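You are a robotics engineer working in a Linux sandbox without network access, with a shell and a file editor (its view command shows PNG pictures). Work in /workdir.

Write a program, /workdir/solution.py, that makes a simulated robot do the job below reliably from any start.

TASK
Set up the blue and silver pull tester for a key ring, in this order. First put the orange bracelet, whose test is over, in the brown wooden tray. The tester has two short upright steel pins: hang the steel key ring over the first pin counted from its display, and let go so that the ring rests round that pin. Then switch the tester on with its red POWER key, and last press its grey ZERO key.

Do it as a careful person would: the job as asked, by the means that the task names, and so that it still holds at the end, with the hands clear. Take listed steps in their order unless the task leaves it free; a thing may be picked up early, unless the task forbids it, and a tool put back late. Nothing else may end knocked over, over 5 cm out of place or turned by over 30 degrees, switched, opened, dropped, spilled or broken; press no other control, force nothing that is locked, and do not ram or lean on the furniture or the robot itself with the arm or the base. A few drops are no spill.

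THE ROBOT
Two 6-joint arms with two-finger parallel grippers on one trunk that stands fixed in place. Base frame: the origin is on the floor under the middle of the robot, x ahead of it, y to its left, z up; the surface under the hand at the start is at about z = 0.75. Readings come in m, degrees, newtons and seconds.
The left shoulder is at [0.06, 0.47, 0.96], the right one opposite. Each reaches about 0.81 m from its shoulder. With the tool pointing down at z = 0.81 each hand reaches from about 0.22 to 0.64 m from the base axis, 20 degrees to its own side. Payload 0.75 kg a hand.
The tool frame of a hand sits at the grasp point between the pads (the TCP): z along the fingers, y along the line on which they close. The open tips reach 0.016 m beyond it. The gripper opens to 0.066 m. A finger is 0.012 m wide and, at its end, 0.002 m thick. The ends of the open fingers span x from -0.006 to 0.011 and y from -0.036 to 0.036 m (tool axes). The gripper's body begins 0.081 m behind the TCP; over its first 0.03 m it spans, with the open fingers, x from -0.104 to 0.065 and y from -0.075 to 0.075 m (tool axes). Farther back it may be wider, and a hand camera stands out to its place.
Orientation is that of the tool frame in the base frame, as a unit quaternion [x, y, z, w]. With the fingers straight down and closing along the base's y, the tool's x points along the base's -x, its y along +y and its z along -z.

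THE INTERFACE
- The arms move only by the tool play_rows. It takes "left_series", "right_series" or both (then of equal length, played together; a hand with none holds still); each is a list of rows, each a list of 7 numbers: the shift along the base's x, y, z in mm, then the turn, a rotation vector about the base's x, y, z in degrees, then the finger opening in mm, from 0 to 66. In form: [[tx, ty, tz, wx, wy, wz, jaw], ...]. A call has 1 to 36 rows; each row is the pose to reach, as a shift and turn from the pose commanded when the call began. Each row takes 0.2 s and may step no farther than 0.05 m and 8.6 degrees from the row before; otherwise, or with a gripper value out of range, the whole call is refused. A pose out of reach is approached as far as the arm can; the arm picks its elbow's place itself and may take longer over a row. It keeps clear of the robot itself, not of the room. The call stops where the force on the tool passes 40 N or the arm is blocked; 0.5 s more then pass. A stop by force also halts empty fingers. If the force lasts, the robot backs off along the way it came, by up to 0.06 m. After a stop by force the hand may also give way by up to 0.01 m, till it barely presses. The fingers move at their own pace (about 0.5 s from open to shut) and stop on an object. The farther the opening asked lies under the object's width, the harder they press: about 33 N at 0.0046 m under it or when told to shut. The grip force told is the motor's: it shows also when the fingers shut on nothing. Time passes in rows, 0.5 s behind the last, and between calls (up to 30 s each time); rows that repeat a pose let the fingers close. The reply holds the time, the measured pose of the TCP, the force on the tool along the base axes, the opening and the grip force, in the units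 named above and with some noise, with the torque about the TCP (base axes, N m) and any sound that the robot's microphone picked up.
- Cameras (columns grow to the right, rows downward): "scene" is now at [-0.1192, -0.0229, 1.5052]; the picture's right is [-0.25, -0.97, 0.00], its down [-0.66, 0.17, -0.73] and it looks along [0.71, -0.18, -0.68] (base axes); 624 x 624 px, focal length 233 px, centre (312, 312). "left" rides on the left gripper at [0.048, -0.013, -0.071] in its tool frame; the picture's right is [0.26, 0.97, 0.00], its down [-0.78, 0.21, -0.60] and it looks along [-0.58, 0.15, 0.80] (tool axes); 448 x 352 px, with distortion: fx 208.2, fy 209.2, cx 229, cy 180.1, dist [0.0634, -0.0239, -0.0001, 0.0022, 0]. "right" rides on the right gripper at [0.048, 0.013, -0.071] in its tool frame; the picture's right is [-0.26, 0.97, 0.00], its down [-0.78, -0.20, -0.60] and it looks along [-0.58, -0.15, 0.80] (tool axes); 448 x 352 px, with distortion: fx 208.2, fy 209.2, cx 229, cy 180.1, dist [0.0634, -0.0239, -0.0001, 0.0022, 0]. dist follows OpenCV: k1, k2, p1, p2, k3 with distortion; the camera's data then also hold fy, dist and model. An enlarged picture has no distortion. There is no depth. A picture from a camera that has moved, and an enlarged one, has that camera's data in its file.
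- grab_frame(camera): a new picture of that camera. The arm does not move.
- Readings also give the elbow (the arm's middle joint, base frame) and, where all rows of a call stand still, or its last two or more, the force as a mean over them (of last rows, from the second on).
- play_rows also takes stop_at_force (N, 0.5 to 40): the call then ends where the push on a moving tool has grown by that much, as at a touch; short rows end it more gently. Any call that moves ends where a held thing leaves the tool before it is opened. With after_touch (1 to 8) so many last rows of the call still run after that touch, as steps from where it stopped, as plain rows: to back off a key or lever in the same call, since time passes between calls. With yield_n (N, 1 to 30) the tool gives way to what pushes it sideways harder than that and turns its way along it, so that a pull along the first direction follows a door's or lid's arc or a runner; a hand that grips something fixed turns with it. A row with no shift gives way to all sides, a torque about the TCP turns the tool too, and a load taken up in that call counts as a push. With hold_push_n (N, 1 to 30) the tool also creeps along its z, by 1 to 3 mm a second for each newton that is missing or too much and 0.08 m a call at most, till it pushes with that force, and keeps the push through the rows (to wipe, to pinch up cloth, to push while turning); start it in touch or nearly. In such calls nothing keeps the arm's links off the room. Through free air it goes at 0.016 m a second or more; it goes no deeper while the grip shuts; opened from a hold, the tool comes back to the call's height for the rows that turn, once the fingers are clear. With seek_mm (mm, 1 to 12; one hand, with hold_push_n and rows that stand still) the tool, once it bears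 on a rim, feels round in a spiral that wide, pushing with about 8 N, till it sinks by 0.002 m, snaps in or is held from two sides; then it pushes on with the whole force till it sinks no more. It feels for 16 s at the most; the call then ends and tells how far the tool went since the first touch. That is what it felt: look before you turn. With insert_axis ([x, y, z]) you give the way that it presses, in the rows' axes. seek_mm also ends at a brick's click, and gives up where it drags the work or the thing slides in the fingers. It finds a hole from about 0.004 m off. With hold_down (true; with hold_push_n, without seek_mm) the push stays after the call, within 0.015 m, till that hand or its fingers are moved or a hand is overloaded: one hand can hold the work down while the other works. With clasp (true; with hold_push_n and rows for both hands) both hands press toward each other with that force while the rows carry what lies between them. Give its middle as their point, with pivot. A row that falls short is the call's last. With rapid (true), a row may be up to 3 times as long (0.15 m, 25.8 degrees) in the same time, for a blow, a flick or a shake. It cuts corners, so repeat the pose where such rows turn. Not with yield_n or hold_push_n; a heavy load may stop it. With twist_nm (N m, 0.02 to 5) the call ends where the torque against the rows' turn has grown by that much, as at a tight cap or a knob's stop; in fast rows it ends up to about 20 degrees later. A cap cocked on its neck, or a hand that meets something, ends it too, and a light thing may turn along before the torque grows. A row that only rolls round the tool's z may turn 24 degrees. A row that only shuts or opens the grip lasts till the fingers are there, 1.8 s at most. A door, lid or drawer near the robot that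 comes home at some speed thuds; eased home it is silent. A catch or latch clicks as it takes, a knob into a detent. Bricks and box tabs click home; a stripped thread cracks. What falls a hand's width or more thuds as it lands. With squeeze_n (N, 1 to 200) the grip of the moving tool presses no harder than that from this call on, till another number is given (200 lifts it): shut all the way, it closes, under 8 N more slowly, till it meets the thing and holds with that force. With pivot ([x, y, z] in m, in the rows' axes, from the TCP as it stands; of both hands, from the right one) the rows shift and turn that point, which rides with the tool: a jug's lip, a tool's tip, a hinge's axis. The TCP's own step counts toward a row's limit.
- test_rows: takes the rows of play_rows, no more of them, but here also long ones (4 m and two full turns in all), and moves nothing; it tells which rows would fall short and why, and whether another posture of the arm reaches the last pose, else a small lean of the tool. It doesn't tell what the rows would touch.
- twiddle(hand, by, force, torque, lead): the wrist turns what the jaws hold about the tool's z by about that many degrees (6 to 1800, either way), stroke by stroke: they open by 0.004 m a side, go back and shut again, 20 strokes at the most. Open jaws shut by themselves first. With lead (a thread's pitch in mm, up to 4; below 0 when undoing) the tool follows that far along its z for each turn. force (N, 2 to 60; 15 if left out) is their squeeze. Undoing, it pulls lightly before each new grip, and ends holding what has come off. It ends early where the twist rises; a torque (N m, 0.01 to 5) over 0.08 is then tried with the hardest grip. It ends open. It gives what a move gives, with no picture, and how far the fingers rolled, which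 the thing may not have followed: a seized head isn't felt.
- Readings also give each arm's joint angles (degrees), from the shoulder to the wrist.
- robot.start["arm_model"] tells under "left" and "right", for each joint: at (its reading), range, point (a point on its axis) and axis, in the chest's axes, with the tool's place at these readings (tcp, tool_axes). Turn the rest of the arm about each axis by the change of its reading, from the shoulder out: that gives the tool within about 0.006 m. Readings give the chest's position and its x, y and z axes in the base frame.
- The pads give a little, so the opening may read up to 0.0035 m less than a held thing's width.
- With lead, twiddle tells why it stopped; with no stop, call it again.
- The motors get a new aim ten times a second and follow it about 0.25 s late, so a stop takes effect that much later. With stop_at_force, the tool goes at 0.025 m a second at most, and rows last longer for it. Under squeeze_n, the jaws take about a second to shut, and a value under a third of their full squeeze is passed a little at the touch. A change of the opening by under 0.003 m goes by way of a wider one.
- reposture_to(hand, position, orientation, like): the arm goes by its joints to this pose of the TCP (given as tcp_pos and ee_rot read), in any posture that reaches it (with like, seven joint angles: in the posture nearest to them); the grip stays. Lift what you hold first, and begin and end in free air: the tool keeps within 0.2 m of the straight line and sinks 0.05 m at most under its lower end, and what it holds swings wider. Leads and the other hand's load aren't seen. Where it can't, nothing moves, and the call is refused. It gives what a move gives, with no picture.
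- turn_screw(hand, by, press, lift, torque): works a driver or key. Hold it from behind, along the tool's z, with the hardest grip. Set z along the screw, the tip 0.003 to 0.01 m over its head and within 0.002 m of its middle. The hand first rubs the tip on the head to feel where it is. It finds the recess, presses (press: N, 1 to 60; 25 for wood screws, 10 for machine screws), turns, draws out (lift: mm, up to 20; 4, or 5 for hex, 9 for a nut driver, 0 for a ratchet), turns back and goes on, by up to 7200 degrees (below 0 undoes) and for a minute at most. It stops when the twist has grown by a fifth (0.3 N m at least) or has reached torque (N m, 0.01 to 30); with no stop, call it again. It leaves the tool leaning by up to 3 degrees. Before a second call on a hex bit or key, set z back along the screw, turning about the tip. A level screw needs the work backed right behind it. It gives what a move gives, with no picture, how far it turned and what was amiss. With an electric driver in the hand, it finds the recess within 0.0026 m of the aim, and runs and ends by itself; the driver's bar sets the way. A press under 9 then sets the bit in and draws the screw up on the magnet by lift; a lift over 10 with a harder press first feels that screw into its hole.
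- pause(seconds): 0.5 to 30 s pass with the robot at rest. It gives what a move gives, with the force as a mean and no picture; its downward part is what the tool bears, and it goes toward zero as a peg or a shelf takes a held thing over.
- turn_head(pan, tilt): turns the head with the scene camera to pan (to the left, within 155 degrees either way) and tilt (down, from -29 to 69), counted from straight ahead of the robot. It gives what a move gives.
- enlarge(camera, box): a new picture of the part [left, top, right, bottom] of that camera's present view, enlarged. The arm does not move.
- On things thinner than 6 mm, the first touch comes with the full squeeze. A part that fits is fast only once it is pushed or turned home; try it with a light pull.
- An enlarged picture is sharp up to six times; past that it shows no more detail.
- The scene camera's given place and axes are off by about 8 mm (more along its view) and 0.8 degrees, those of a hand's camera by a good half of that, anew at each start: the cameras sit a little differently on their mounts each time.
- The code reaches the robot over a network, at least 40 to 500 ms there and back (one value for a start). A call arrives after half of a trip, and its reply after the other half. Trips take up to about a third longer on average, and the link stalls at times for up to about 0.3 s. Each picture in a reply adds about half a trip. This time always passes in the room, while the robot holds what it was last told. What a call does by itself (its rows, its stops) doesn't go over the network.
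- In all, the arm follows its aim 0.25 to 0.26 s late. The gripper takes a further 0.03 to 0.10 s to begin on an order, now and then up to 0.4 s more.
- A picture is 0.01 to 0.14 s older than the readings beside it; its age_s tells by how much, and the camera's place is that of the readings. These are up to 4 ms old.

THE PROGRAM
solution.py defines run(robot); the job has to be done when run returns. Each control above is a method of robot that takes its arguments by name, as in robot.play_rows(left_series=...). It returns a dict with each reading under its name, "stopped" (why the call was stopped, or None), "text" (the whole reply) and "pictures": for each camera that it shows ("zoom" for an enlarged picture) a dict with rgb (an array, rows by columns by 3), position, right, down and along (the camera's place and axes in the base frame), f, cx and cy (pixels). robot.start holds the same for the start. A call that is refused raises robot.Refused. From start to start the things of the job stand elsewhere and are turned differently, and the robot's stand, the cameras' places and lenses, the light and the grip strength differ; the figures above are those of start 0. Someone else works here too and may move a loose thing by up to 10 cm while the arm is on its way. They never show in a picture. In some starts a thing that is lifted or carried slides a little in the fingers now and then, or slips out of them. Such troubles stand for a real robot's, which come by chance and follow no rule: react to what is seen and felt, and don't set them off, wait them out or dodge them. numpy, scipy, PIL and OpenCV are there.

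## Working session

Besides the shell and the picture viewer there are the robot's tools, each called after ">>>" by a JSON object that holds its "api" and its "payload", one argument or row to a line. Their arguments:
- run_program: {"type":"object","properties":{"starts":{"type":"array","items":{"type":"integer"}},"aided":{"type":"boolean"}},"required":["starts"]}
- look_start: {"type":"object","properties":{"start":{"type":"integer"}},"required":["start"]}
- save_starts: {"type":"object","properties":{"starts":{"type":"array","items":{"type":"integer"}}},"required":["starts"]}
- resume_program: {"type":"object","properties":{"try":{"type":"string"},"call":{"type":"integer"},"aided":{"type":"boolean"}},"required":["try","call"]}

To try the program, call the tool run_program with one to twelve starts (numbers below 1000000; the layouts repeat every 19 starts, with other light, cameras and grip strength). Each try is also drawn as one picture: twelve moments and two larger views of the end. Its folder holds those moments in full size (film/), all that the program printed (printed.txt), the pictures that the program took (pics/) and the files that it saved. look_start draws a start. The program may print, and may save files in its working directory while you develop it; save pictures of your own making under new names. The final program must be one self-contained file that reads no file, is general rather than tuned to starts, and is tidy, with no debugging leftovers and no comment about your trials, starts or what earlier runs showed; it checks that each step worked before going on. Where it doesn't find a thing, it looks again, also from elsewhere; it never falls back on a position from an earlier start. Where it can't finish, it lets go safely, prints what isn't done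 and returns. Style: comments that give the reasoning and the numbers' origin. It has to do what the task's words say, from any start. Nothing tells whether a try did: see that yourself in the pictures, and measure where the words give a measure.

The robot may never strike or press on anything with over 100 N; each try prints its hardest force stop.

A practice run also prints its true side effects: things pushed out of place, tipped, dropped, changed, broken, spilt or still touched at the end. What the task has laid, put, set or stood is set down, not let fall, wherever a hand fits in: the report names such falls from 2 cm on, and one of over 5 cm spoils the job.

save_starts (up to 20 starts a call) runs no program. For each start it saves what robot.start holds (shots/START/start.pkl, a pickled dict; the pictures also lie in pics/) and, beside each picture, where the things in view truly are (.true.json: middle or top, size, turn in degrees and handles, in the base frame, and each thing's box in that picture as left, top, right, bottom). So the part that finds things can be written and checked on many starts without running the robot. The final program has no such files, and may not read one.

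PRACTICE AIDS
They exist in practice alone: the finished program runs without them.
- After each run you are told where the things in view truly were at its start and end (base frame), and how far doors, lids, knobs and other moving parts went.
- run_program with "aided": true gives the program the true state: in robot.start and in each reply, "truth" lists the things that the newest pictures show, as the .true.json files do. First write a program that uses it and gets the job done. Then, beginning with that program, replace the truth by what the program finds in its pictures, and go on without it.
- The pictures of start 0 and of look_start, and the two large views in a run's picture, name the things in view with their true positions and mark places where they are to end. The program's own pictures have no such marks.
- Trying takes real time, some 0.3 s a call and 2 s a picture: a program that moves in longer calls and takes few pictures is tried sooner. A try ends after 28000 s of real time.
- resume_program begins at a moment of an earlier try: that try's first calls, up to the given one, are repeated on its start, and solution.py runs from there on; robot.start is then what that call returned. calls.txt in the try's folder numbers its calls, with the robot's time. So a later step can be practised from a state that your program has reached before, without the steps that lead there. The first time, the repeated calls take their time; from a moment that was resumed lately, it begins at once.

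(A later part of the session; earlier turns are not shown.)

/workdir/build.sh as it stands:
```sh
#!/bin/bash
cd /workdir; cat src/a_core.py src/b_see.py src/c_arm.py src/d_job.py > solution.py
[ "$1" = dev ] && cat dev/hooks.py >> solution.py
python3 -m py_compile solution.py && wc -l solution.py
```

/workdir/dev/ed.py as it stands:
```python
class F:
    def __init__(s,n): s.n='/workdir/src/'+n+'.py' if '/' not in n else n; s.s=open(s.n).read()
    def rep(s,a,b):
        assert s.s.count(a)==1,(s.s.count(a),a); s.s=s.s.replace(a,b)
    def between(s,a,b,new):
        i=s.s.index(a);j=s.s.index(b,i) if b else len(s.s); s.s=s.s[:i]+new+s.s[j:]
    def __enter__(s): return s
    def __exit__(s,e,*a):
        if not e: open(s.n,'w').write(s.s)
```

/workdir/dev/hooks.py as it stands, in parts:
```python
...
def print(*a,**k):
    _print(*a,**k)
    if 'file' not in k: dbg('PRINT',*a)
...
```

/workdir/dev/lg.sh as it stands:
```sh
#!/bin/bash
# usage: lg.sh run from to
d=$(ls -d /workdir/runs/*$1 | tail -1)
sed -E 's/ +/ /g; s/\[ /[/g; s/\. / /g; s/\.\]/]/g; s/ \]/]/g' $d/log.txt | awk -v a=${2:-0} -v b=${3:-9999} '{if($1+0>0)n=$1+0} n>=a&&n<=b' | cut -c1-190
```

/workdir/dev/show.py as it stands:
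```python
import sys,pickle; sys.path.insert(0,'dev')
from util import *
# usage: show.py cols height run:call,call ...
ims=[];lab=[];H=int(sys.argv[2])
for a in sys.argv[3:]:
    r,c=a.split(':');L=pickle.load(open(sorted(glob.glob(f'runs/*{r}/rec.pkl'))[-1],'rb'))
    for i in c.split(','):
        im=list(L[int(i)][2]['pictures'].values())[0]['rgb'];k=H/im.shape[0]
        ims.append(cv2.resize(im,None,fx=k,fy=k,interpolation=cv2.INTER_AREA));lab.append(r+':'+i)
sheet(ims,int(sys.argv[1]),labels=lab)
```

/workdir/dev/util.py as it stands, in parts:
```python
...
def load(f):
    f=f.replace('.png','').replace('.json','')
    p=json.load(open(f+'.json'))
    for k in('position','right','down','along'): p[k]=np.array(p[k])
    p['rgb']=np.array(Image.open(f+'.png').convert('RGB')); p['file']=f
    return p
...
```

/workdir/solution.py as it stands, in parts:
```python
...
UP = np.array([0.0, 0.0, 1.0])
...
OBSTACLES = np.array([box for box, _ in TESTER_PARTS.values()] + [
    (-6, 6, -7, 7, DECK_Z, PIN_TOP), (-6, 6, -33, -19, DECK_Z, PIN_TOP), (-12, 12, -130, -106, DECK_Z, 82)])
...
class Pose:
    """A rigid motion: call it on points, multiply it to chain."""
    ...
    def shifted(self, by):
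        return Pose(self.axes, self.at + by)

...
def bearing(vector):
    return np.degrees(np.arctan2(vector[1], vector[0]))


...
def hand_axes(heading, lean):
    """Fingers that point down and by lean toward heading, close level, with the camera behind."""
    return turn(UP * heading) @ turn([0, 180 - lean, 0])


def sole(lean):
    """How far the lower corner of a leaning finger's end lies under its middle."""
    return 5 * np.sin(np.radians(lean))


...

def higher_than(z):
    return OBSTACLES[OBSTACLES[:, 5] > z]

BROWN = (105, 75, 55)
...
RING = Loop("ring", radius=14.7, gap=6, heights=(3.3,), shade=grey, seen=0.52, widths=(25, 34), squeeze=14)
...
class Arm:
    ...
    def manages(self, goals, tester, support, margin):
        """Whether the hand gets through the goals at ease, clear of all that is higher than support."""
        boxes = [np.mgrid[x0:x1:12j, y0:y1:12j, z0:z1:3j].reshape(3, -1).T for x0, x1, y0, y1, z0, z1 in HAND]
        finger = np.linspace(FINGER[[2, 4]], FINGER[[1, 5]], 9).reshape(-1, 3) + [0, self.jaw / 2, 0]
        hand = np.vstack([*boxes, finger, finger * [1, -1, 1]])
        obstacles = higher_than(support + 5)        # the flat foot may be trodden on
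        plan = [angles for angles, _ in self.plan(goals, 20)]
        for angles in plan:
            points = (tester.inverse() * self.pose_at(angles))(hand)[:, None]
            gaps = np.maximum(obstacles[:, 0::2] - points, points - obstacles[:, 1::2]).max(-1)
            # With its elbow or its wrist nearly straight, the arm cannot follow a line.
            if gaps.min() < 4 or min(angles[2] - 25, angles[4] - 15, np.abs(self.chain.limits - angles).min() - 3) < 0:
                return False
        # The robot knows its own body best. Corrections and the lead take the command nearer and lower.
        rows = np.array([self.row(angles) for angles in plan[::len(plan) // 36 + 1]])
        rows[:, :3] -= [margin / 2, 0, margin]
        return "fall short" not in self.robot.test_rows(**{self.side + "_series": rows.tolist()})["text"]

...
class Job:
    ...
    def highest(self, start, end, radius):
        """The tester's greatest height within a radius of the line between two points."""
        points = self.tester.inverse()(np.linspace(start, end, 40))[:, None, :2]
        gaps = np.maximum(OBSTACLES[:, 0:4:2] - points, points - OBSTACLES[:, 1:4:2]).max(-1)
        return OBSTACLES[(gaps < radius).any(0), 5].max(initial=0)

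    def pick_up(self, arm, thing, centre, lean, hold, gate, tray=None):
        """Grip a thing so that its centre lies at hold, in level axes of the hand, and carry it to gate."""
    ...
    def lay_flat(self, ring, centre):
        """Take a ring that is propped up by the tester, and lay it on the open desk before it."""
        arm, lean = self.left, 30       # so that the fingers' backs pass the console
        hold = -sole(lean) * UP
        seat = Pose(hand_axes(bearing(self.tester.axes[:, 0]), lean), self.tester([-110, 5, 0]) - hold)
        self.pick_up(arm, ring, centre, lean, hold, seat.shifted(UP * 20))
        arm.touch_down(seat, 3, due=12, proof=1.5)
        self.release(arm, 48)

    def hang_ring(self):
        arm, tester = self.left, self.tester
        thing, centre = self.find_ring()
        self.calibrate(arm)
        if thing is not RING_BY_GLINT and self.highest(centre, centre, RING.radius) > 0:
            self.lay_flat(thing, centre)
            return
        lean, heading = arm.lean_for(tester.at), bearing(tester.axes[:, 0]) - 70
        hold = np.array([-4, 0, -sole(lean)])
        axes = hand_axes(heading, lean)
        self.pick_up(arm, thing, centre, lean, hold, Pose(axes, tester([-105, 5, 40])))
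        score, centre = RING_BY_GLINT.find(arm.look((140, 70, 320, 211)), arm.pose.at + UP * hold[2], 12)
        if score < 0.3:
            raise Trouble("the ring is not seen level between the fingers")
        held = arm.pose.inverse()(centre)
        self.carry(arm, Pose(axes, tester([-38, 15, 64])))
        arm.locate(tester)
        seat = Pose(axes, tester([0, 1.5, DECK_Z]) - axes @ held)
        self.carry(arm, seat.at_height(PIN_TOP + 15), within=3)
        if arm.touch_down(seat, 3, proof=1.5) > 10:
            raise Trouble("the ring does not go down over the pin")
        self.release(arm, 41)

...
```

```bash
cd /workdir && head -3 dev/exp_drop.py; dev/lg.sh 021_start19 95 200 | grep -E "find ring|PRINT|grip|manages True" | cut -c1-150 | head -30; echo; dev/lg.sh 021_start25 0 330| grep -E "find ring|PRINT|grip|manages True|touch_down" | grep -vE "find ring 0.[12]" | cut -c1-130
```

```text
_SETS=[[(-66,30),(-55,10),(-50,12),(-54,-20)],[(-66,30),(-53,0),(-56,20),(-70,-10)],[(-54,0),(-57,15),(-64,45),(-52,25)]]
_SETS=[[(-72,10),(-58,10),(-50,12),(-16,4),(0,-26)],[(-66,30),(-53,0),(-11,0),(0,36),(9,3)],[(-62,0),(-35,15),(0,11),(0,-12),(48,20)]]
_DROPS=[]
97 find ring 0.37 [473.9 -22.7 18] err [109.3 -12.5] rel [4.2 53.2]
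98 find ring 0.37 [475.3 -21.3 18] err [110.7 -11.1] rel [5.6 54.6]
99 find ring 0.92 [364.5 -7.5 0] err [-0.1 2.7] rel [-85.5 -7.5]
100 find ring 0.98 [364.5 -7.5 0] err [-0.1 2.7] rel [0 0]
101 manages True -70 [365.9 -11.3 16.6]
105 find ring 0.72 [364.5 -10.5 0] err [-0.1 -0.3] rel [0 -3]
117 find ring 0.74 [363 -7.6 1.9] err [-1.6 2.6] rel [-3 5.5]
135 find ring 0.76 [362.9 -7.4 1.5] err [-1.7 2.8] rel [-1.5 2]
136 grip (0,) w 28.2 [366.2 -13.4 3.9] Fz 5.0 obj [2.6 1.5 -1.9] tilt 2
141 find ring 0.62 [368.9 -12.5 38.8] err [0.3 0.8] rel [2.5 -1.5]
146 grip (0,) w 0.0 [434.6 2.1 60.3] Fz 2.7 obj [4.8 0.5 -40.3] tilt 0
PRINT Trouble: DROP (-35, 15) -> [-34 15 20] tilt 0
153 find ring 0.79 [435.4 -1.7 18] err [-1.3 0.5] rel [-34.3 74.2]
154 find ring 0.80 [435.4 -1.7 18] err [-1.3 0.5] rel [-34.3 74.2]
155 manages True -70 [436.8 -5.4 32.8]
159 find ring 0.27 [431.9 16.8 18] err [-4.8 19] rel [-3.5 18.5]
PRINT Trouble: the ring is no longer where it was
166 find ring 0.80 [435.4 -1 18] err [-1.3 1.2] rel [-34.3 74.9]
167 find ring 0.80 [435.4 -1 18] err [-1.3 1.2] rel [-34.3 74.9]
168 manages True -70 [436.8 -4.7 32.8]
172 find ring 0.29 [431.4 19 18] err [-5.3 21.2] rel [-4 20]
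PRINT Trouble: the ring is no longer where it was
179 find ring 0.80 [435.4 -1 18] err [-1.3 1.2] rel [-34.3 74.9]
180 find ring 0.80 [435.4 -1 18] err [-1.3 1.2] rel [-34.3 74.9]
181 manages True -70 [436.8 -4.7 32.8]
185 find ring 0.28 [431.4 19.5 18] err [-5.3 21.7] rel [-4 20.5]
PRINT Trouble: the ring is no longer where it was
192 find ring 0.78 [435.4 1.1 18] err [-1.3 3.3] rel [-34.3 77]
193 find ring 0.78 [435.4 1.1 18] err [-1.3 3.3] rel [-34.3 77]
194 manages True -70 [436.8 -2.6 32.8]

11 find ring 0.47 [231 75 0] err [-2.5 -0.3] rel [-219 75]
12 find ring 0.52 [231.5 75.5 0] err [-2 0.2] rel [0.5 0.5]
19 find ring 0.37 [123.3 73.3 0] err [-110.2 -1.9] rel [-166.7 -126.7]
21 find ring 0.85 [234 74 0] err [0.5 -1.3] rel [-56 4]
33 manages True -160 [230.2 72.6 16.6]
37 find ring 0.96 [236 70.5 0] err [2.5 -4.8] rel [2 -3.5]
44 touch_down 1.7 [232.4 69.1 3.2]
45 find ring 0.67 [237.6 71 1.9] err [4.1 -4.3] rel [1.5 0.5]
46 grip (0,) w 26.8 [233 68 3.3] Fz 6.0 obj [-1.5 -5.1 2.7] tilt 19
PRINT Trouble: stopped in row 3 (left hand): the held thing left the tool; the commanded pose is now the measured one
56 find ring 0.30 [465.9 -71.2 18] err [235.3 -151.5] rel [-17.5 -56.7]
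57 find ring 0.47 [228 81 0] err [-2.6 0.7] rel [-222 81]
58 find ring 0.51 [229.5 80.5 0] err [-1.1 0.2] rel [1.5 -0.5]
61 find ring 0.37 [119.3 109.3 0] err [-111.2 29.1] rel [-170.7 -90.7]
63 find ring 0.87 [231.3 79.3 0] err [0.8 -0.9] rel [-58.7 9.3]
71 manages True -130 [228.8 76.3 16.6]
75 find ring 0.98 [232.3 76.3 0] err [1.8 -3.9] rel [1 -3]
82 touch_down 19.2 [231.6 72.4 20.5]
PRINT Trouble: the fingers do not get down beside the ring
89 find ring 0.35 [540.8 -79.6 18] err [310.2 -159.9] rel [57.4 -65.1]
90 find ring 0.34 [541.5 -81 18] err [310.9 -161.3] rel [58.1 -66.5]
91 find ring 0.47 [228 78 0] err [-2.6 -2.3] rel [-222 78]
92 find ring 0.52 [229.5 79 0] err [-1.1 -1.3] rel [1.5 1]
104 manages True -160 [225.7 77.6 16.6]
109 find ring 0.96 [232.5 76 0] err [1.9 -4.3] rel [3 -3]
116 touch_down 1.8 [229.8 74.8 3.1]
117 find ring 0.65 [234.5 76.7 1.8] err [4 -3.6] rel [1 0.5]
118 grip (0,) w 28.1 [230.2 72.7 3] Fz 7.1 obj [-2.4 -5 -1] tilt 0
122 find ring 0.65 [378.2 52.4 36.5] err [1.7 -0.5] rel [-1 4.5]
127 grip (0,) w 0.0 [418.4 72.1 60] Fz -5.9 obj [-2.1 -3.4 -56] tilt 10
PRINT Trouble: DROP (-66, 30) -> [-69 29 4] tilt 10
134 find ring 0.47 [400.8 73 18] err [-13.8 0.1] rel [-82.6 87.5]
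135 find ring 0.46 [400.1 73.7 18] err [-14.5 0.8] rel [-83.3 88.2]
136 find ring 0.65 [414 75 0] err [-0.5 2.1] rel [-36 75]
137 find ring 0.73 [413 74 0] err [-1.5 1.1] rel [-1 -1]
138 manages True 5 [413 74 16.6]
142 find ring 0.72 [412.5 71 0] err [-2 -1.9] rel [-0.5 -3]
152 touch_down 1.3 [412.9 68.9 3.8]
153 find ring 0.48 [413.4 71.4 1.3] err [-1.1 -1.5] rel [0.5 2.5]
154 grip (0,) w 28.1 [413.2 68.9 3.8] Fz 7.8 obj [3.5 1.7 1.2] tilt 12
PRINT Trouble: stopped in row 4 (left hand): the held thing left the tool; the commanded pose is now the measured one
165 touch_down 1.1 [411.1 71.9 3.6]
166 grip (16.3,) w 16.1 [412.4 71.2 3.7] Fz 7.2 obj [-3.7 2.1 -1.7] tilt 0
172 find ring 0.68 [394.5 71.6 18] err [-14.1 -2.3] rel [-88.9 86.1]
173 find ring 0.68 [394.5 71.6 18] err [-14.1 -2.3] rel [-88.9 86.1]
174 find ring 0.83 [408 73.5 0] err [-0.5 -0.4] rel [-42 73.5]
175 find ring 0.86 [407.5 73.5 0] err [-1 -0.4] rel [-0.5 0]
176 manages True -25 [411.1 71.8 16.6]
180 find ring 0.87 [407.5 72.5 0] err [-1 -1.4] rel [0 -1]
187 touch_down 4.4 [407.9 66.2 5.5]
188 find ring 0.58 [404.3 74.4 4.2] err [-4.2 0.5] rel [0 6.5]
201 touch_down -2.4 [407.2 71.6 3]
202 find ring 0.67 [405.6 73.8 1.7] err [-3 -0.1] rel [2 0.5]
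203 grip (0,) w 28.9 [409.6 70.5 3.5] Fz 8.7 obj [-1.6 0.8 -0.5] tilt 8
PRINT Trouble: stopped in row 4 (left hand): the held thing left the tool; the commanded pose is now the measured one
211 find ring 0.69 [394.5 69.5 18] err [-14.1 -1.4] rel [-88.9 84]
212 find ring 0.69 [394.5 69.5 18] err [-14.1 -1.4] rel [-88.9 84]
213 find ring 0.83 [408 70.5 0] err [-0.5 -0.4] rel [-42 70.5]
214 find ring 0.87 [407.5 71 0] err [-1 0.1] rel [-0.5 0.5]
215 manages True -25 [411.1 69.3 16.6]
219 find ring 0.93 [406 70 0] err [-2.5 -0.9] rel [-1.5 -1]
229 touch_down 1.8 [407.5 64.9 3.2]
230 find ring 0.64 [404.4 71.1 1.9] err [-4.2 0.2] rel [0.5 4.5]
231 grip (0,) w 30.2 [412.8 69.5 3.6] Fz 12.7 obj [-5.3 1.3 -1.6] tilt 2
PRINT Trouble: stopped in row 4 (left hand): the held thing left the tool; the commanded pose is now the measured one
239 find ring 0.67 [394.5 66.7 18] err [-13.1 -4.2] rel [-88.9 81.2]
240 find ring 0.67 [394.5 66.7 18] err [-13.1 -4.2] rel [-88.9 81.2]
241 find ring 0.77 [408 69 0] err [0.5 -1.9] rel [-42 69]
242 find ring 0.89 [406.5 69 0] err [-1 -1.9] rel [-1.5 0]
243 manages True -25 [410.1 67.3 16.6]
247 find ring 0.89 [406 69.5 0] err [-1.5 -1.4] rel [-0.5 0.5]
255 touch_down 2.2 [408 64.5 3.5]
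256 find ring 0.61 [404.4 71.2 2.2] err [-3.2 0.3] rel [0 5]
257 grip (0,) w 29.9 [412.8 69.2 3.8] Fz 14.0 obj [-5.4 1.6 -1.8] tilt 3
PRINT Trouble: stopped in row 4 (left hand): the held thing left the tool; the commanded pose is now the measured one
265 find ring 0.66 [392.4 71.6 18] err [-14.2 0.7] rel [-91 86.1]
266 find ring 0.66 [392.4 71.6 18] err [-14.2 0.7] rel [-91 86.1]
267 find ring 0.83 [405 73.5 0] err [-1.5 2.6] rel [-45 73.5]
268 find ring 0.97 [405.5 73 0] err [-1 2.1] rel [0.5 -0.5]
269 manages True -40 [408.6 70.4 16.6]
273 find ring 0.93 [406 70 0] err [-0.5 -0.9] rel [0.5 -3]
279 touch_down 3.9 [408.5 67.4 5]
280 find ring 0.61 [402.4 72.5 3.8] err [-4.1 1.6] rel [-3 2.5]
294 touch_down -0.7 [406 68.1 4.3]
295 find ring 0.65 [402.5 72.7 3] err [-4.1 1.8] rel [-0.5 2]
296 grip (0,) w 28.1 [409 71.2 3.3] Fz 10.7 obj [-2.8 1.1 -1.3] tilt 0
300 find ring 0.61 [378.3 52.1 38.6] err [-1.2 -0.9] rel [-2 3]
305 grip (0,) w 0.0 [433 42.5 60] Fz 1.5 obj [-7.6 -13.7 -56] tilt 11
PRINT Trouble: DROP (-53, 0) -> [-66 1 4] tilt 11
312 find ring 0.43 [405 44.3 18] err [-12.5 -0.6] rel [-78.4 58.8]
313 find ring 0.43 [405 44.3 18] err [-12.5 -0.6] rel [-78.4 58.8]
314 find ring 0.60 [418.5 45 0] err [1 0.1] rel [-31.5 45]
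315 find ring 0.65 [416 45 0] err [-1.5 0.1] rel [-2.5 0]
316 manages True 5 [416 45 16.6]
320 find ring 0.67 [416 44.5 0] err [-1.5 -0.4] rel [0 -0.5]
328 touch_down 1.4 [417.1 43.3 3.9]
329 find ring 0.49 [416.1 44.3 1.4] err [-1.4 -0.6] rel [-1 1]
330 grip (0,) w 30.2 [418.3 40.8 3.7] Fz 5.3 obj [-0.8 1.2 0.3] tilt 12
```

```bash
cd /workdir && python3 dev/show.py 3 440 021_start19:153,159,172 020_start19:147 020_start21:182,190 2>&1 | tail -3; dev/lg.sh 020_start19 95 200 | grep -E "find ring|PRINT|grip|manages True" | cut -c1-150 | head -30
```

```text
    im=list(L[int(i)][2]['pictures'].values())[0]['rgb'];k=H/im.shape[0]
            ~~~~~~~~~~~~^^^^^^^^^^^^
KeyError: 'pictures'
98 find ring 0.57 [364.7 -7 35.3] err [1.8 -2.3] rel [1 2]
103 grip (0,) w 0.0 [434.9 -1.3 60] Fz 3.5 obj [-3.3 1.3 -40] tilt 0
PRINT Trouble: DROP (-35, 15) -> [-36 19 20] tilt 0
110 find ring 0.77 [435 4.3 18] err [-0.1 2.1] rel [-35 79.8]
111 find ring 0.77 [435 4.3 18] err [-0.1 2.1] rel [-35 79.8]
112 manages True -85 [435.3 0.3 32.8]
116 find ring 0.69 [433.5 2.8 18] err [-1.6 0.6] rel [-1.5 -1.5]
126 find ring 0.67 [433 4.2 20.1] err [-2 2] rel [-2 2.5]
127 grip (0,) w 28.2 [435.3 -2.1 22.3] Fz 7.7 obj [1.7 -0.5 -1.3] tilt 3
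132 find ring 0.59 [368.2 -11.6 39.4] err [1.3 -0.8] rel [2.5 -1.5]
137 grip (0,) w 0.0 [469.3 -4.4 58.2] Fz 3.5 obj [-19.6 -12.4 -38.2] tilt 180
PRINT Trouble: DROP (0, 11) -> [-20 27 20] tilt 180
144 find ring 0.84 [449.7 10.6 18] err [-1.5 0.6] rel [-20.3 86.1]
145 find ring 0.84 [449.7 10.6 18] err [-1.5 0.6] rel [-20.3 86.1]
146 manages True -85 [450 6.6 32.8]
150 find ring 0.73 [450.7 11.1 18] err [-0.5 1.1] rel [1 0.5]
159 find ring 0.52 [451 14.3 20.7] err [-0.2 4.2] rel [-1 5]
176 find ring 0.50 [450.9 14.7 20.6] err [-0.3 4.7] rel [-0.5 1]
177 grip (0,) w 0.0 [453.7 9.7 22.6] Fz 7.0 obj [14.6 -2.2 -2.6] tilt 180
178 grip (48,) w 47.3 [448.3 6.6 22.9] Fz 9.8 obj [11.9 3.7 -2.9] tilt 180
PRINT Trouble: the fingers missed the ring
185 find ring 0.77 [451.1 -4.8 18] err [-1.9 0.2] rel [-18.9 70.7]
186 find ring 0.76 [451.1 -4.8 18] err [-1.9 0.2] rel [-18.9 70.7]
187 manages True -70 [452.4 -8.6 32.8]
191 find ring 0.63 [451.1 -4.3 18] err [-1.9 0.7] rel [0 0.5]
```

```bash
cd /workdir && python3 dev/show.py 3 440 021_start19:153,159,172 020_start19:116 020_start21:182,190
```

```text
(no output)
```

View /workdir/pics/m.png

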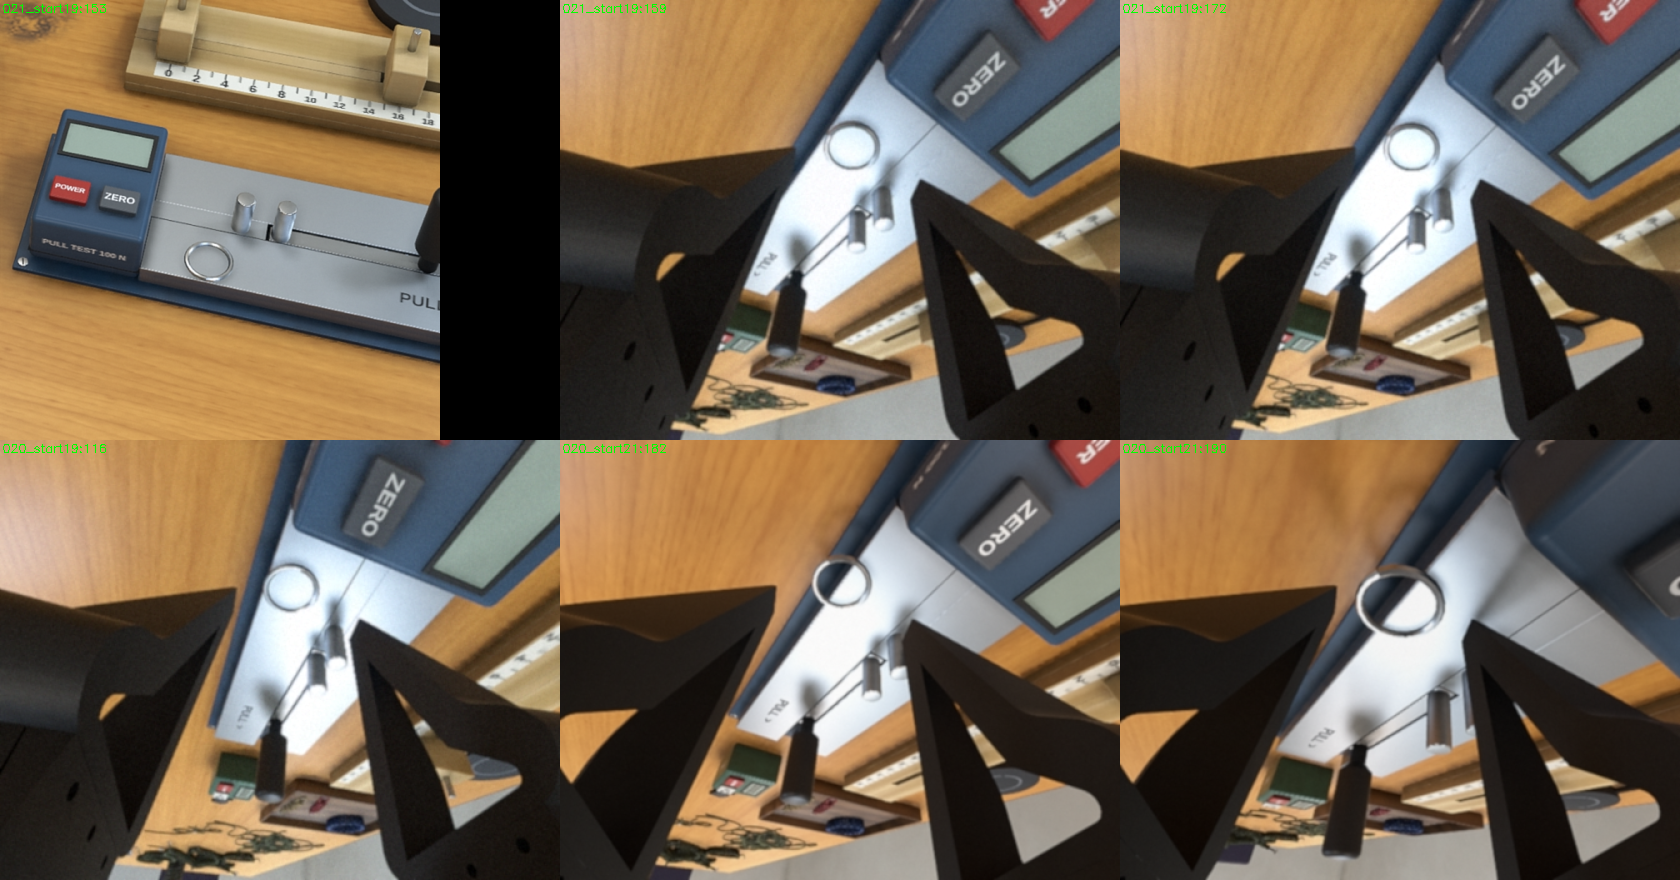

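```bash
cd /workdir && python3 - <<'E'
import pickle,numpy as np
for r,c in (('021_start19',159),('020_start19',116)):
    for f in pickle.load(open(f'runs/{r}/finds.pkl','rb')):
        if f['call']==c: print(r,repr(f['near'][2]),np.isnan(f['rgb'][110:125,228:240,0]).mean())
E
python3 - <<'E'
import json,glob
import numpy as np
for d in sorted(glob.glob('/workdir/shots/*'),key=lambda s:int(s.split('/')[-1])):
    T={}
    for f in glob.glob(d+'/**/*.true.json',recursive=True):
        j=json.load(open(f))
        for t in (j if isinstance(j,list) else j.get('things',[])): T[t['name']]=t
    g=lambda n:np.array(T[n].get('centre',T[n].get('top',T[n].get('middle'))))*1000 if n in T else np.full(3,np.nan)
    print(d.split('/')[-1],g('large key ring')[:2],(g('large key ring')-g('tester pins'))[:2].round()-[0,13],g('orange bracelet')[:2])
E
```

```text
021_start19 np.float64(17.999999999999996) 1.0
020_start19 np.float64(18.0) 0.0
0 [367.  13.] [-108.   20.] [ 328. -331.]
1 [256. 122.] [-269.   29.] [ 239. -160.]
2 [nan nan] [nan nan] [ 262. -217.]
3 [234.  84.] [-291.   -9.] [ 320. -182.]
4 [242.  44.] [-233.  -49.] [ 354. -247.]
5 [359. 139.] [-166.   46.] [253. -60.]
6 [nan nan] [nan nan] [ 246. -100.]
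7 [277. 223.] [-198.  130.] [339. -30.]
8 [335. 251.] [-140.  108.] [ 274. -168.]
9 [296.  54.] [-229.   11.] [ 359. -110.]
10 [318. 188.] [-157.   95.] [ 347. -258.]
11 [273.  74.] [-202.   31.] [ 230. -248.]
12 [322. 130.] [-153.   87.] [ 315. -125.]
13 [363. 205.] [-162.  112.] [251. -23.]
14 [376. 163.] [-149.   70.] [ 246. -132.]
15 [331.  41.] [-144.   -2.] [315. -75.]
16 [318.   4.] [-157.  -89.] [ 262. -222.]
17 [222.  29.] [-303.  -64.] [352. -83.]
18 [384. 132.] [-141.   39.] [265. -87.]
```

```bash
cd /workdir && PYTHONPATH=dev python3 - <<'E'
from ed import F
with F('a_core') as f:
    f.rep('''def higher_than(z):
    return OBSTACLES[OBSTACLES[:, 5] > z]''','''def higher_than(z):
    """The tester's boxes that stand out over a surface at this height."""
    return OBSTACLES[OBSTACLES[:, 5] > z + 1]''')
with F('c_arm') as f: f.rep("higher_than(support + 5)","higher_than(support + 4)")
with F('d_job') as f:
    f.rep('''        hold = -sole(lean) * UP
        seat = Pose(hand_axes(bearing(self.tester.axes[:, 0]), lean), self.tester([-110, 5, 0]) - hold)
        self.pick_up(arm, ring, centre, lean, hold, seat.shifted(UP * 20))''','''        seat = Pose(hand_axes(bearing(self.tester.axes[:, 0]), lean), self.tester([-110, 5, sole(lean)]))
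        self.pick_up(arm, ring, centre, lean, np.array([-4, 0, -sole(lean)]), seat.shifted(UP * 20))''')
    f.rep("self.highest(centre, centre, RING.radius) > 0","self.highest(centre, centre, 26) > 0")
E
sed -i '2d' dev/exp_drop.py; head -2 dev/exp_drop.py
./build.sh dev; cat dev/exp_drop.py >> solution.py
```

```text
_SETS=[[(-66,30),(-55,10),(-50,12),(-54,-20)],[(-66,30),(-53,0),(-56,20),(-70,-10)],[(-54,0),(-57,15),(-64,45),(-52,25)]]
_DROPS=[]
1115 solution.py
```

>>> {"api": "run_program", "payload": {
  "starts": [21,25,19],
  "aided": true
}}

```text
start 21: the program ran to its end; ended at 442 s after 312 calls; force stops 0; side effects: none; picture: runs/022_start21/film.png
truly, at the start (base frame, m): orange bracelet middle [0.263, -0.217, 0.759], turned 136.0 degrees; wooden tray top [0.715, -0.28, 0.754], turned -90.0 degrees; tester pins top [0.525, 0.08, 0.768], turned -90.0 degrees; tester power key middle [0.501, 0.202, 0.798], slid to -0.0 (shut 0.0, open 0.002); tester zero key middle [0.501, 0.17, 0.798], slid to -0.0 (shut 0.0, open 0.002); counter clear key middle [0.506, -0.164, 0.787], slid to -0.0 (shut 0.0, open 0.002); counter add key middle [0.506, -0.196, 0.787], slid to -0.0 (shut 0.0, open 0.002); tally counter middle [0.52, -0.18, 0.767], turned -90.0 degrees; tester slide middle [0.525, -0.003, 0.789], slid to -0.0 (shut 0.0, open 0.045); fuser plunger middle [0.6, 0.33, 0.886], slid to -0.0 (shut 0.0, open 0.022); black buckle middle [0.528, -0.316, 0.754], turned -20.0 degrees; blue zip pull middle [0.485, 0.388, 0.754], turned -85.0 degrees; tan zip pull middle [0.64, -0.287, 0.759], turned -96.0 degrees
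truly, at the end (base frame, m): orange bracelet middle [0.263, -0.217, 0.759], turned 136.0 degrees; wooden tray top [0.715, -0.28, 0.754], turned -90.0 degrees; large key ring middle [0.469, 0.104, 0.762], turned -65.0 degrees; tester pins top [0.525, 0.08, 0.768], turned -90.0 degrees; tester power key middle [0.501, 0.202, 0.798], slid to -0.0 (shut 0.0, open 0.002); tester zero key middle [0.501, 0.17, 0.798], slid to -0.0 (shut 0.0, open 0.002); order card middle [0.31, 0.7, 0.75], turned -86.0 degrees; rubber stamp middle [0.5, 0.64, 0.789], turned -80.0 degrees; length of olive paracord middle [0.478, -0.643, 0.752]; length of olive paracord middle [0.466, -0.663, 0.752]; fuser power key middle [0.57, 0.475, 0.792], slid to -0.0 (shut 0.0, open 0.002); length of olive paracord middle [0.53, -0.604, 0.752]; blue zip pull middle [0.485, 0.388, 0.754], turned -85.0 degrees; lighter button middle [0.348, -0.786, 0.755], slid to -0.0 (shut 0.0, open 0.004); yellow lighter middle [0.313, -0.795, 0.756], turned -177.0 degrees; fuser plunger middle [0.6, 0.33, 0.886], slid to -0.0 (shut 0.0, open 0.022)
truly, parts that move: tester power key slides from 0 (shut) to 2 (open) mm: -0 at the start, -0 to -0 on the way, -0 at the end; tester zero key slides from 0 (shut) to 2 (open) mm: -0 at the start, -0 to -0 on the way, -0 at the end; counter clear key slides from 0 (shut) to 2 (open) mm: -0 at the start, -0 to -0 on the way, -0 at the end; counter add key slides from 0 (shut) to 2 (open) mm: -0 at the start, -0 to -0 on the way, -0 at the end; tester slide slides from 0 (shut) to 45 (open) mm: -0 at the start, -0 to -0 on the way, -0 at the end; fuser plunger slides from 0 (shut) to 22 (open) mm: -0 at the start, -0 to -0 on the way, -0 at the end; fuser power key slides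 from 0 (shut) to 2 (open) mm: -0 at the start, -0 to -0 on the way, -0 at the end; jig slider slides from 0 (shut) to 80 (open) mm: 0 at the start, 0 to 0 on the way, 0 at the end
Trouble: DROP (-66, 30) -> [-66.  28.   4.] tilt 12
Trouble: DROP (-55, 10) -> [-85.  12.   2.] tilt 180
Trouble: stopped in row 4 (left hand): the held thing left the tool; the commanded pose is now the measured one
Trouble: DROP (-50, 12) -> [-56.  11.  12.] tilt 128
Trouble: the ring is not seen
Trouble: the ring is not seen
Trouble: the ring is not seen
Trouble: the ring is not seen
Trouble: the ring is not seen
FAILED

start 25: the program ran to its end; ended at 425 s after 332 calls; force stops 0; side effects: none; picture: runs/022_start25/film.png
truly, at the start (base frame, m): orange bracelet middle [0.246, -0.1, 0.759], turned 127.0 degrees; wooden tray top [0.665, -0.33, 0.754], turned -90.0 degrees; tester pins top [0.475, 0.03, 0.768], turned -90.0 degrees; tester power key middle [0.451, 0.152, 0.798], slid to -0.0 (shut 0.0, open 0.002); tester zero key middle [0.451, 0.12, 0.798], slid to -0.0 (shut 0.0, open 0.002); tester slide middle [0.475, -0.053, 0.789], slid to -0.0 (shut 0.0, open 0.045); counter clear key middle [0.456, -0.214, 0.787], slid to -0.0 (shut 0.0, open 0.002); counter add key middle [0.456, -0.246, 0.787], slid to -0.0 (shut 0.0, open 0.002); tally counter middle [0.47, -0.23, 0.767], turned -90.0 degrees; fuser plunger middle [0.55, 0.28, 0.886], slid to -0.0 (shut 0.0, open 0.022); jig slider middle [0.635, -0.05, 0.783], slid to 0.0 (shut 0.0, open 0.08); black buckle middle [0.478, -0.366, 0.754], turned -20.0 degrees; bracelet jig middle [0.635, -0.03, 0.784], turned -90.0 degrees; black buckle tongue middle [0.472, -0.382, 0.754], turned -20.0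 degrees; blue zip pull middle [0.435, 0.338, 0.754], turned -85.0 degrees; tan zip pull middle [0.59, -0.337, 0.759], turned -96.0 degrees
truly, at the end (base frame, m): orange bracelet middle [0.246, -0.1, 0.759], turned 127.0 degrees; wooden tray top [0.665, -0.33, 0.754], turned -90.0 degrees; large key ring middle [0.477, 0.041, 0.77], turned 19.0 degrees; tester pins top [0.475, 0.03, 0.768], turned -90.0 degrees; tester power key middle [0.451, 0.152, 0.798], slid to -0.0 (shut 0.0, open 0.002); tester zero key middle [0.451, 0.12, 0.798], slid to -0.0 (shut 0.0, open 0.002); rubber stamp middle [0.45, 0.59, 0.789], turned -80.0 degrees; order card middle [0.26, 0.65, 0.75], turned -86.0 degrees; length of olive paracord middle [0.428, -0.693, 0.752]; length of olive paracord middle [0.416, -0.713, 0.752]; ink pad middle [0.38, 0.73, 0.757], turned -90.0 degrees; length of olive paracord middle [0.479, -0.655, 0.752]; fuser power key middle [0.52, 0.425, 0.792], slid to -0.0 (shut 0.0, open 0.002); red bead middle [0.636, 0.647, 0.897], turned -90.0 degrees; black buckle tongue middle [0.472, -0.382, 0.754], turned -20.0 degrees; length of olive paracord middle [0.537, -0.607, 0.752]
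truly, parts that move: tester power key slides from 0 (shut) to 2 (open) mm: -0 at the start, -0 to -0 on the way, -0 at the end; tester zero key slides from 0 (shut) to 2 (open) mm: -0 at the start, -0 to -0 on the way, -0 at the end; tester slide slides from 0 (shut) to 45 (open) mm: -0 at the start, -0 to -0 on the way, -0 at the end; counter clear key slides from 0 (shut) to 2 (open) mm: -0 at the start, -0 to -0 on the way, -0 at the end; counter add key slides from 0 (shut) to 2 (open) mm: -0 at the start, -0 to -0 on the way, -0 at the end; fuser plunger slides from 0 (shut) to 22 (open) mm: -0 at the start, -0 to -0 on the way, -0 at the end; jig slider slides from 0 (shut) to 80 (open) mm: 0 at the start, 0 to 0 on the way, 0 at the end; fuser power key slides from 0 (shut) to 2 (open) mm: -0 at the start, -0 to -0 on the way, -0 at the end
Trouble: DROP (-66, 30) -> [-66.  33.   4.] tilt 12
Trouble: DROP (-53, 0) -> [-50.   1.  20.] tilt 0
Trouble: DROP (-56, 20) -> [-78.  23.   2.] tilt 180
Trouble: DROP (-70, -10) -> [-75. -12.   2.] tilt 180

start 19: the program ran to its end; ended at 625 s after 465 calls; force stops 0; side effects: none; picture: runs/022_start19/film.png
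truly, at the start (base frame, m): orange bracelet middle [0.328, -0.331, 0.759], turned -5.0 degrees; wooden tray top [0.665, -0.38, 0.754], turned -90.0 degrees; large key ring middle [0.367, 0.013, 0.752], turned 179.0 degrees; tester pins top [0.475, -0.02, 0.768], turned -90.0 degrees; tester power key middle [0.451, 0.102, 0.798], slid to -0.0 (shut 0.0, open 0.002); tester zero key middle [0.451, 0.07, 0.798], slid to -0.0 (shut 0.0, open 0.002); counter clear key middle [0.456, -0.264, 0.787], slid to -0.0 (shut 0.0, open 0.002); counter add key middle [0.456, -0.296, 0.787], slid to -0.0 (shut 0.0, open 0.002); tester slide middle [0.475, -0.103, 0.789], slid to -0.0 (shut 0.0, open 0.045); tally counter middle [0.47, -0.28, 0.767], turned -90.0 degrees; black buckle middle [0.478, -0.416, 0.754], turned -20.0 degrees; fuser plunger middle [0.55, 0.23, 0.886], slid to -0.0 (shut 0.0, open 0.022); black buckle tongue middle [0.472, -0.432, 0.754], turned -20.0 degrees; jig slider middle [0.635, -0.1, 0.783], slid to 0.0 (shut 0.0, open 0.08); tan zip pull middle [0.59, -0.387, 0.759], turned -96.0 degrees; bracelet jig middle [0.635, -0.08, 0.784], turned -90.0 degrees
truly, at the end (base frame, m): orange bracelet middle [0.328, -0.331, 0.759], turned -5.0 degrees; wooden tray top [0.665, -0.38, 0.754], turned -90.0 degrees; large key ring middle [0.394, 0.003, 0.752], turned 72.0 degrees; tester pins top [0.475, -0.02, 0.768], turned -90.0 degrees; tester power key middle [0.451, 0.102, 0.798], slid to -0.0 (shut 0.0, open 0.002); tester zero key middle [0.451, 0.07, 0.798], slid to -0.0 (shut 0.0, open 0.002); order card middle [0.26, 0.6, 0.75], turned -86.0 degrees; rubber stamp middle [0.45, 0.54, 0.789], turned -80.0 degrees; ink pad middle [0.38, 0.68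, 0.757], turned -90.0 degrees; black buckle tongue middle [0.472, -0.432, 0.754], turned -20.0 degrees; red bead middle [0.636, 0.597, 0.897], turned -90.0 degrees; black buckle middle [0.478, -0.416, 0.754], turned -20.0 degrees; length of olive paracord middle [0.428, -0.743, 0.752]; length of olive paracord middle [0.479, -0.705, 0.752]; black bead middle [0.627, 0.694, 0.897], turned -90.0 degrees; length of olive paracord middle [0.416, -0.763, 0.752]
truly, parts that move: tester power key slides from 0 (shut) to 2 (open) mm: -0 at the start, -0 to -0 on the way, -0 at the end; tester zero key slides from 0 (shut) to 2 (open) mm: -0 at the start, -0 to -0 on the way, -0 at the end; counter clear key slides from 0 (shut) to 2 (open) mm: -0 at the start, -0 to -0 on the way, -0 at the end; counter add key slides from 0 (shut) to 2 (open) mm: -0 at the start, -0 to -0 on the way, -0 at the end; tester slide slides from 0 (shut) to 45 (open) mm: -0 at the start, -0 to -0 on the way, -0 at the end; fuser plunger slides from 0 (shut) to 22 (open) mm: -0 at the start, -0 to -0 on the way, -0 at the end; jig slider slides from 0 (shut) to 80 (open) mm: 0 at the start, 0 to 0 on the way, 0 at the end; fuser power key slides from 0 (shut) to 2 (open) mm: -0 at the start, -0 to -0 on the way, -0 at the end
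Trouble: DROP (-54, 0) -> [-79.  -2.   2.] tilt 180
Trouble: stopped in row 3 (left hand): the held thing left the tool; the commanded pose is now the measured one
Trouble: DROP (-57, 15) -> [-86.  14.   2.] tilt 0
Trouble: the fingers missed the ring
Trouble: DROP (-64, 45) -> [-69.  44.   4.] tilt 10
Trouble: DROP (-52, 25) -> [-87.  26.   2.] tilt 180
Trouble: the fingers missed the ring
FAILED
```

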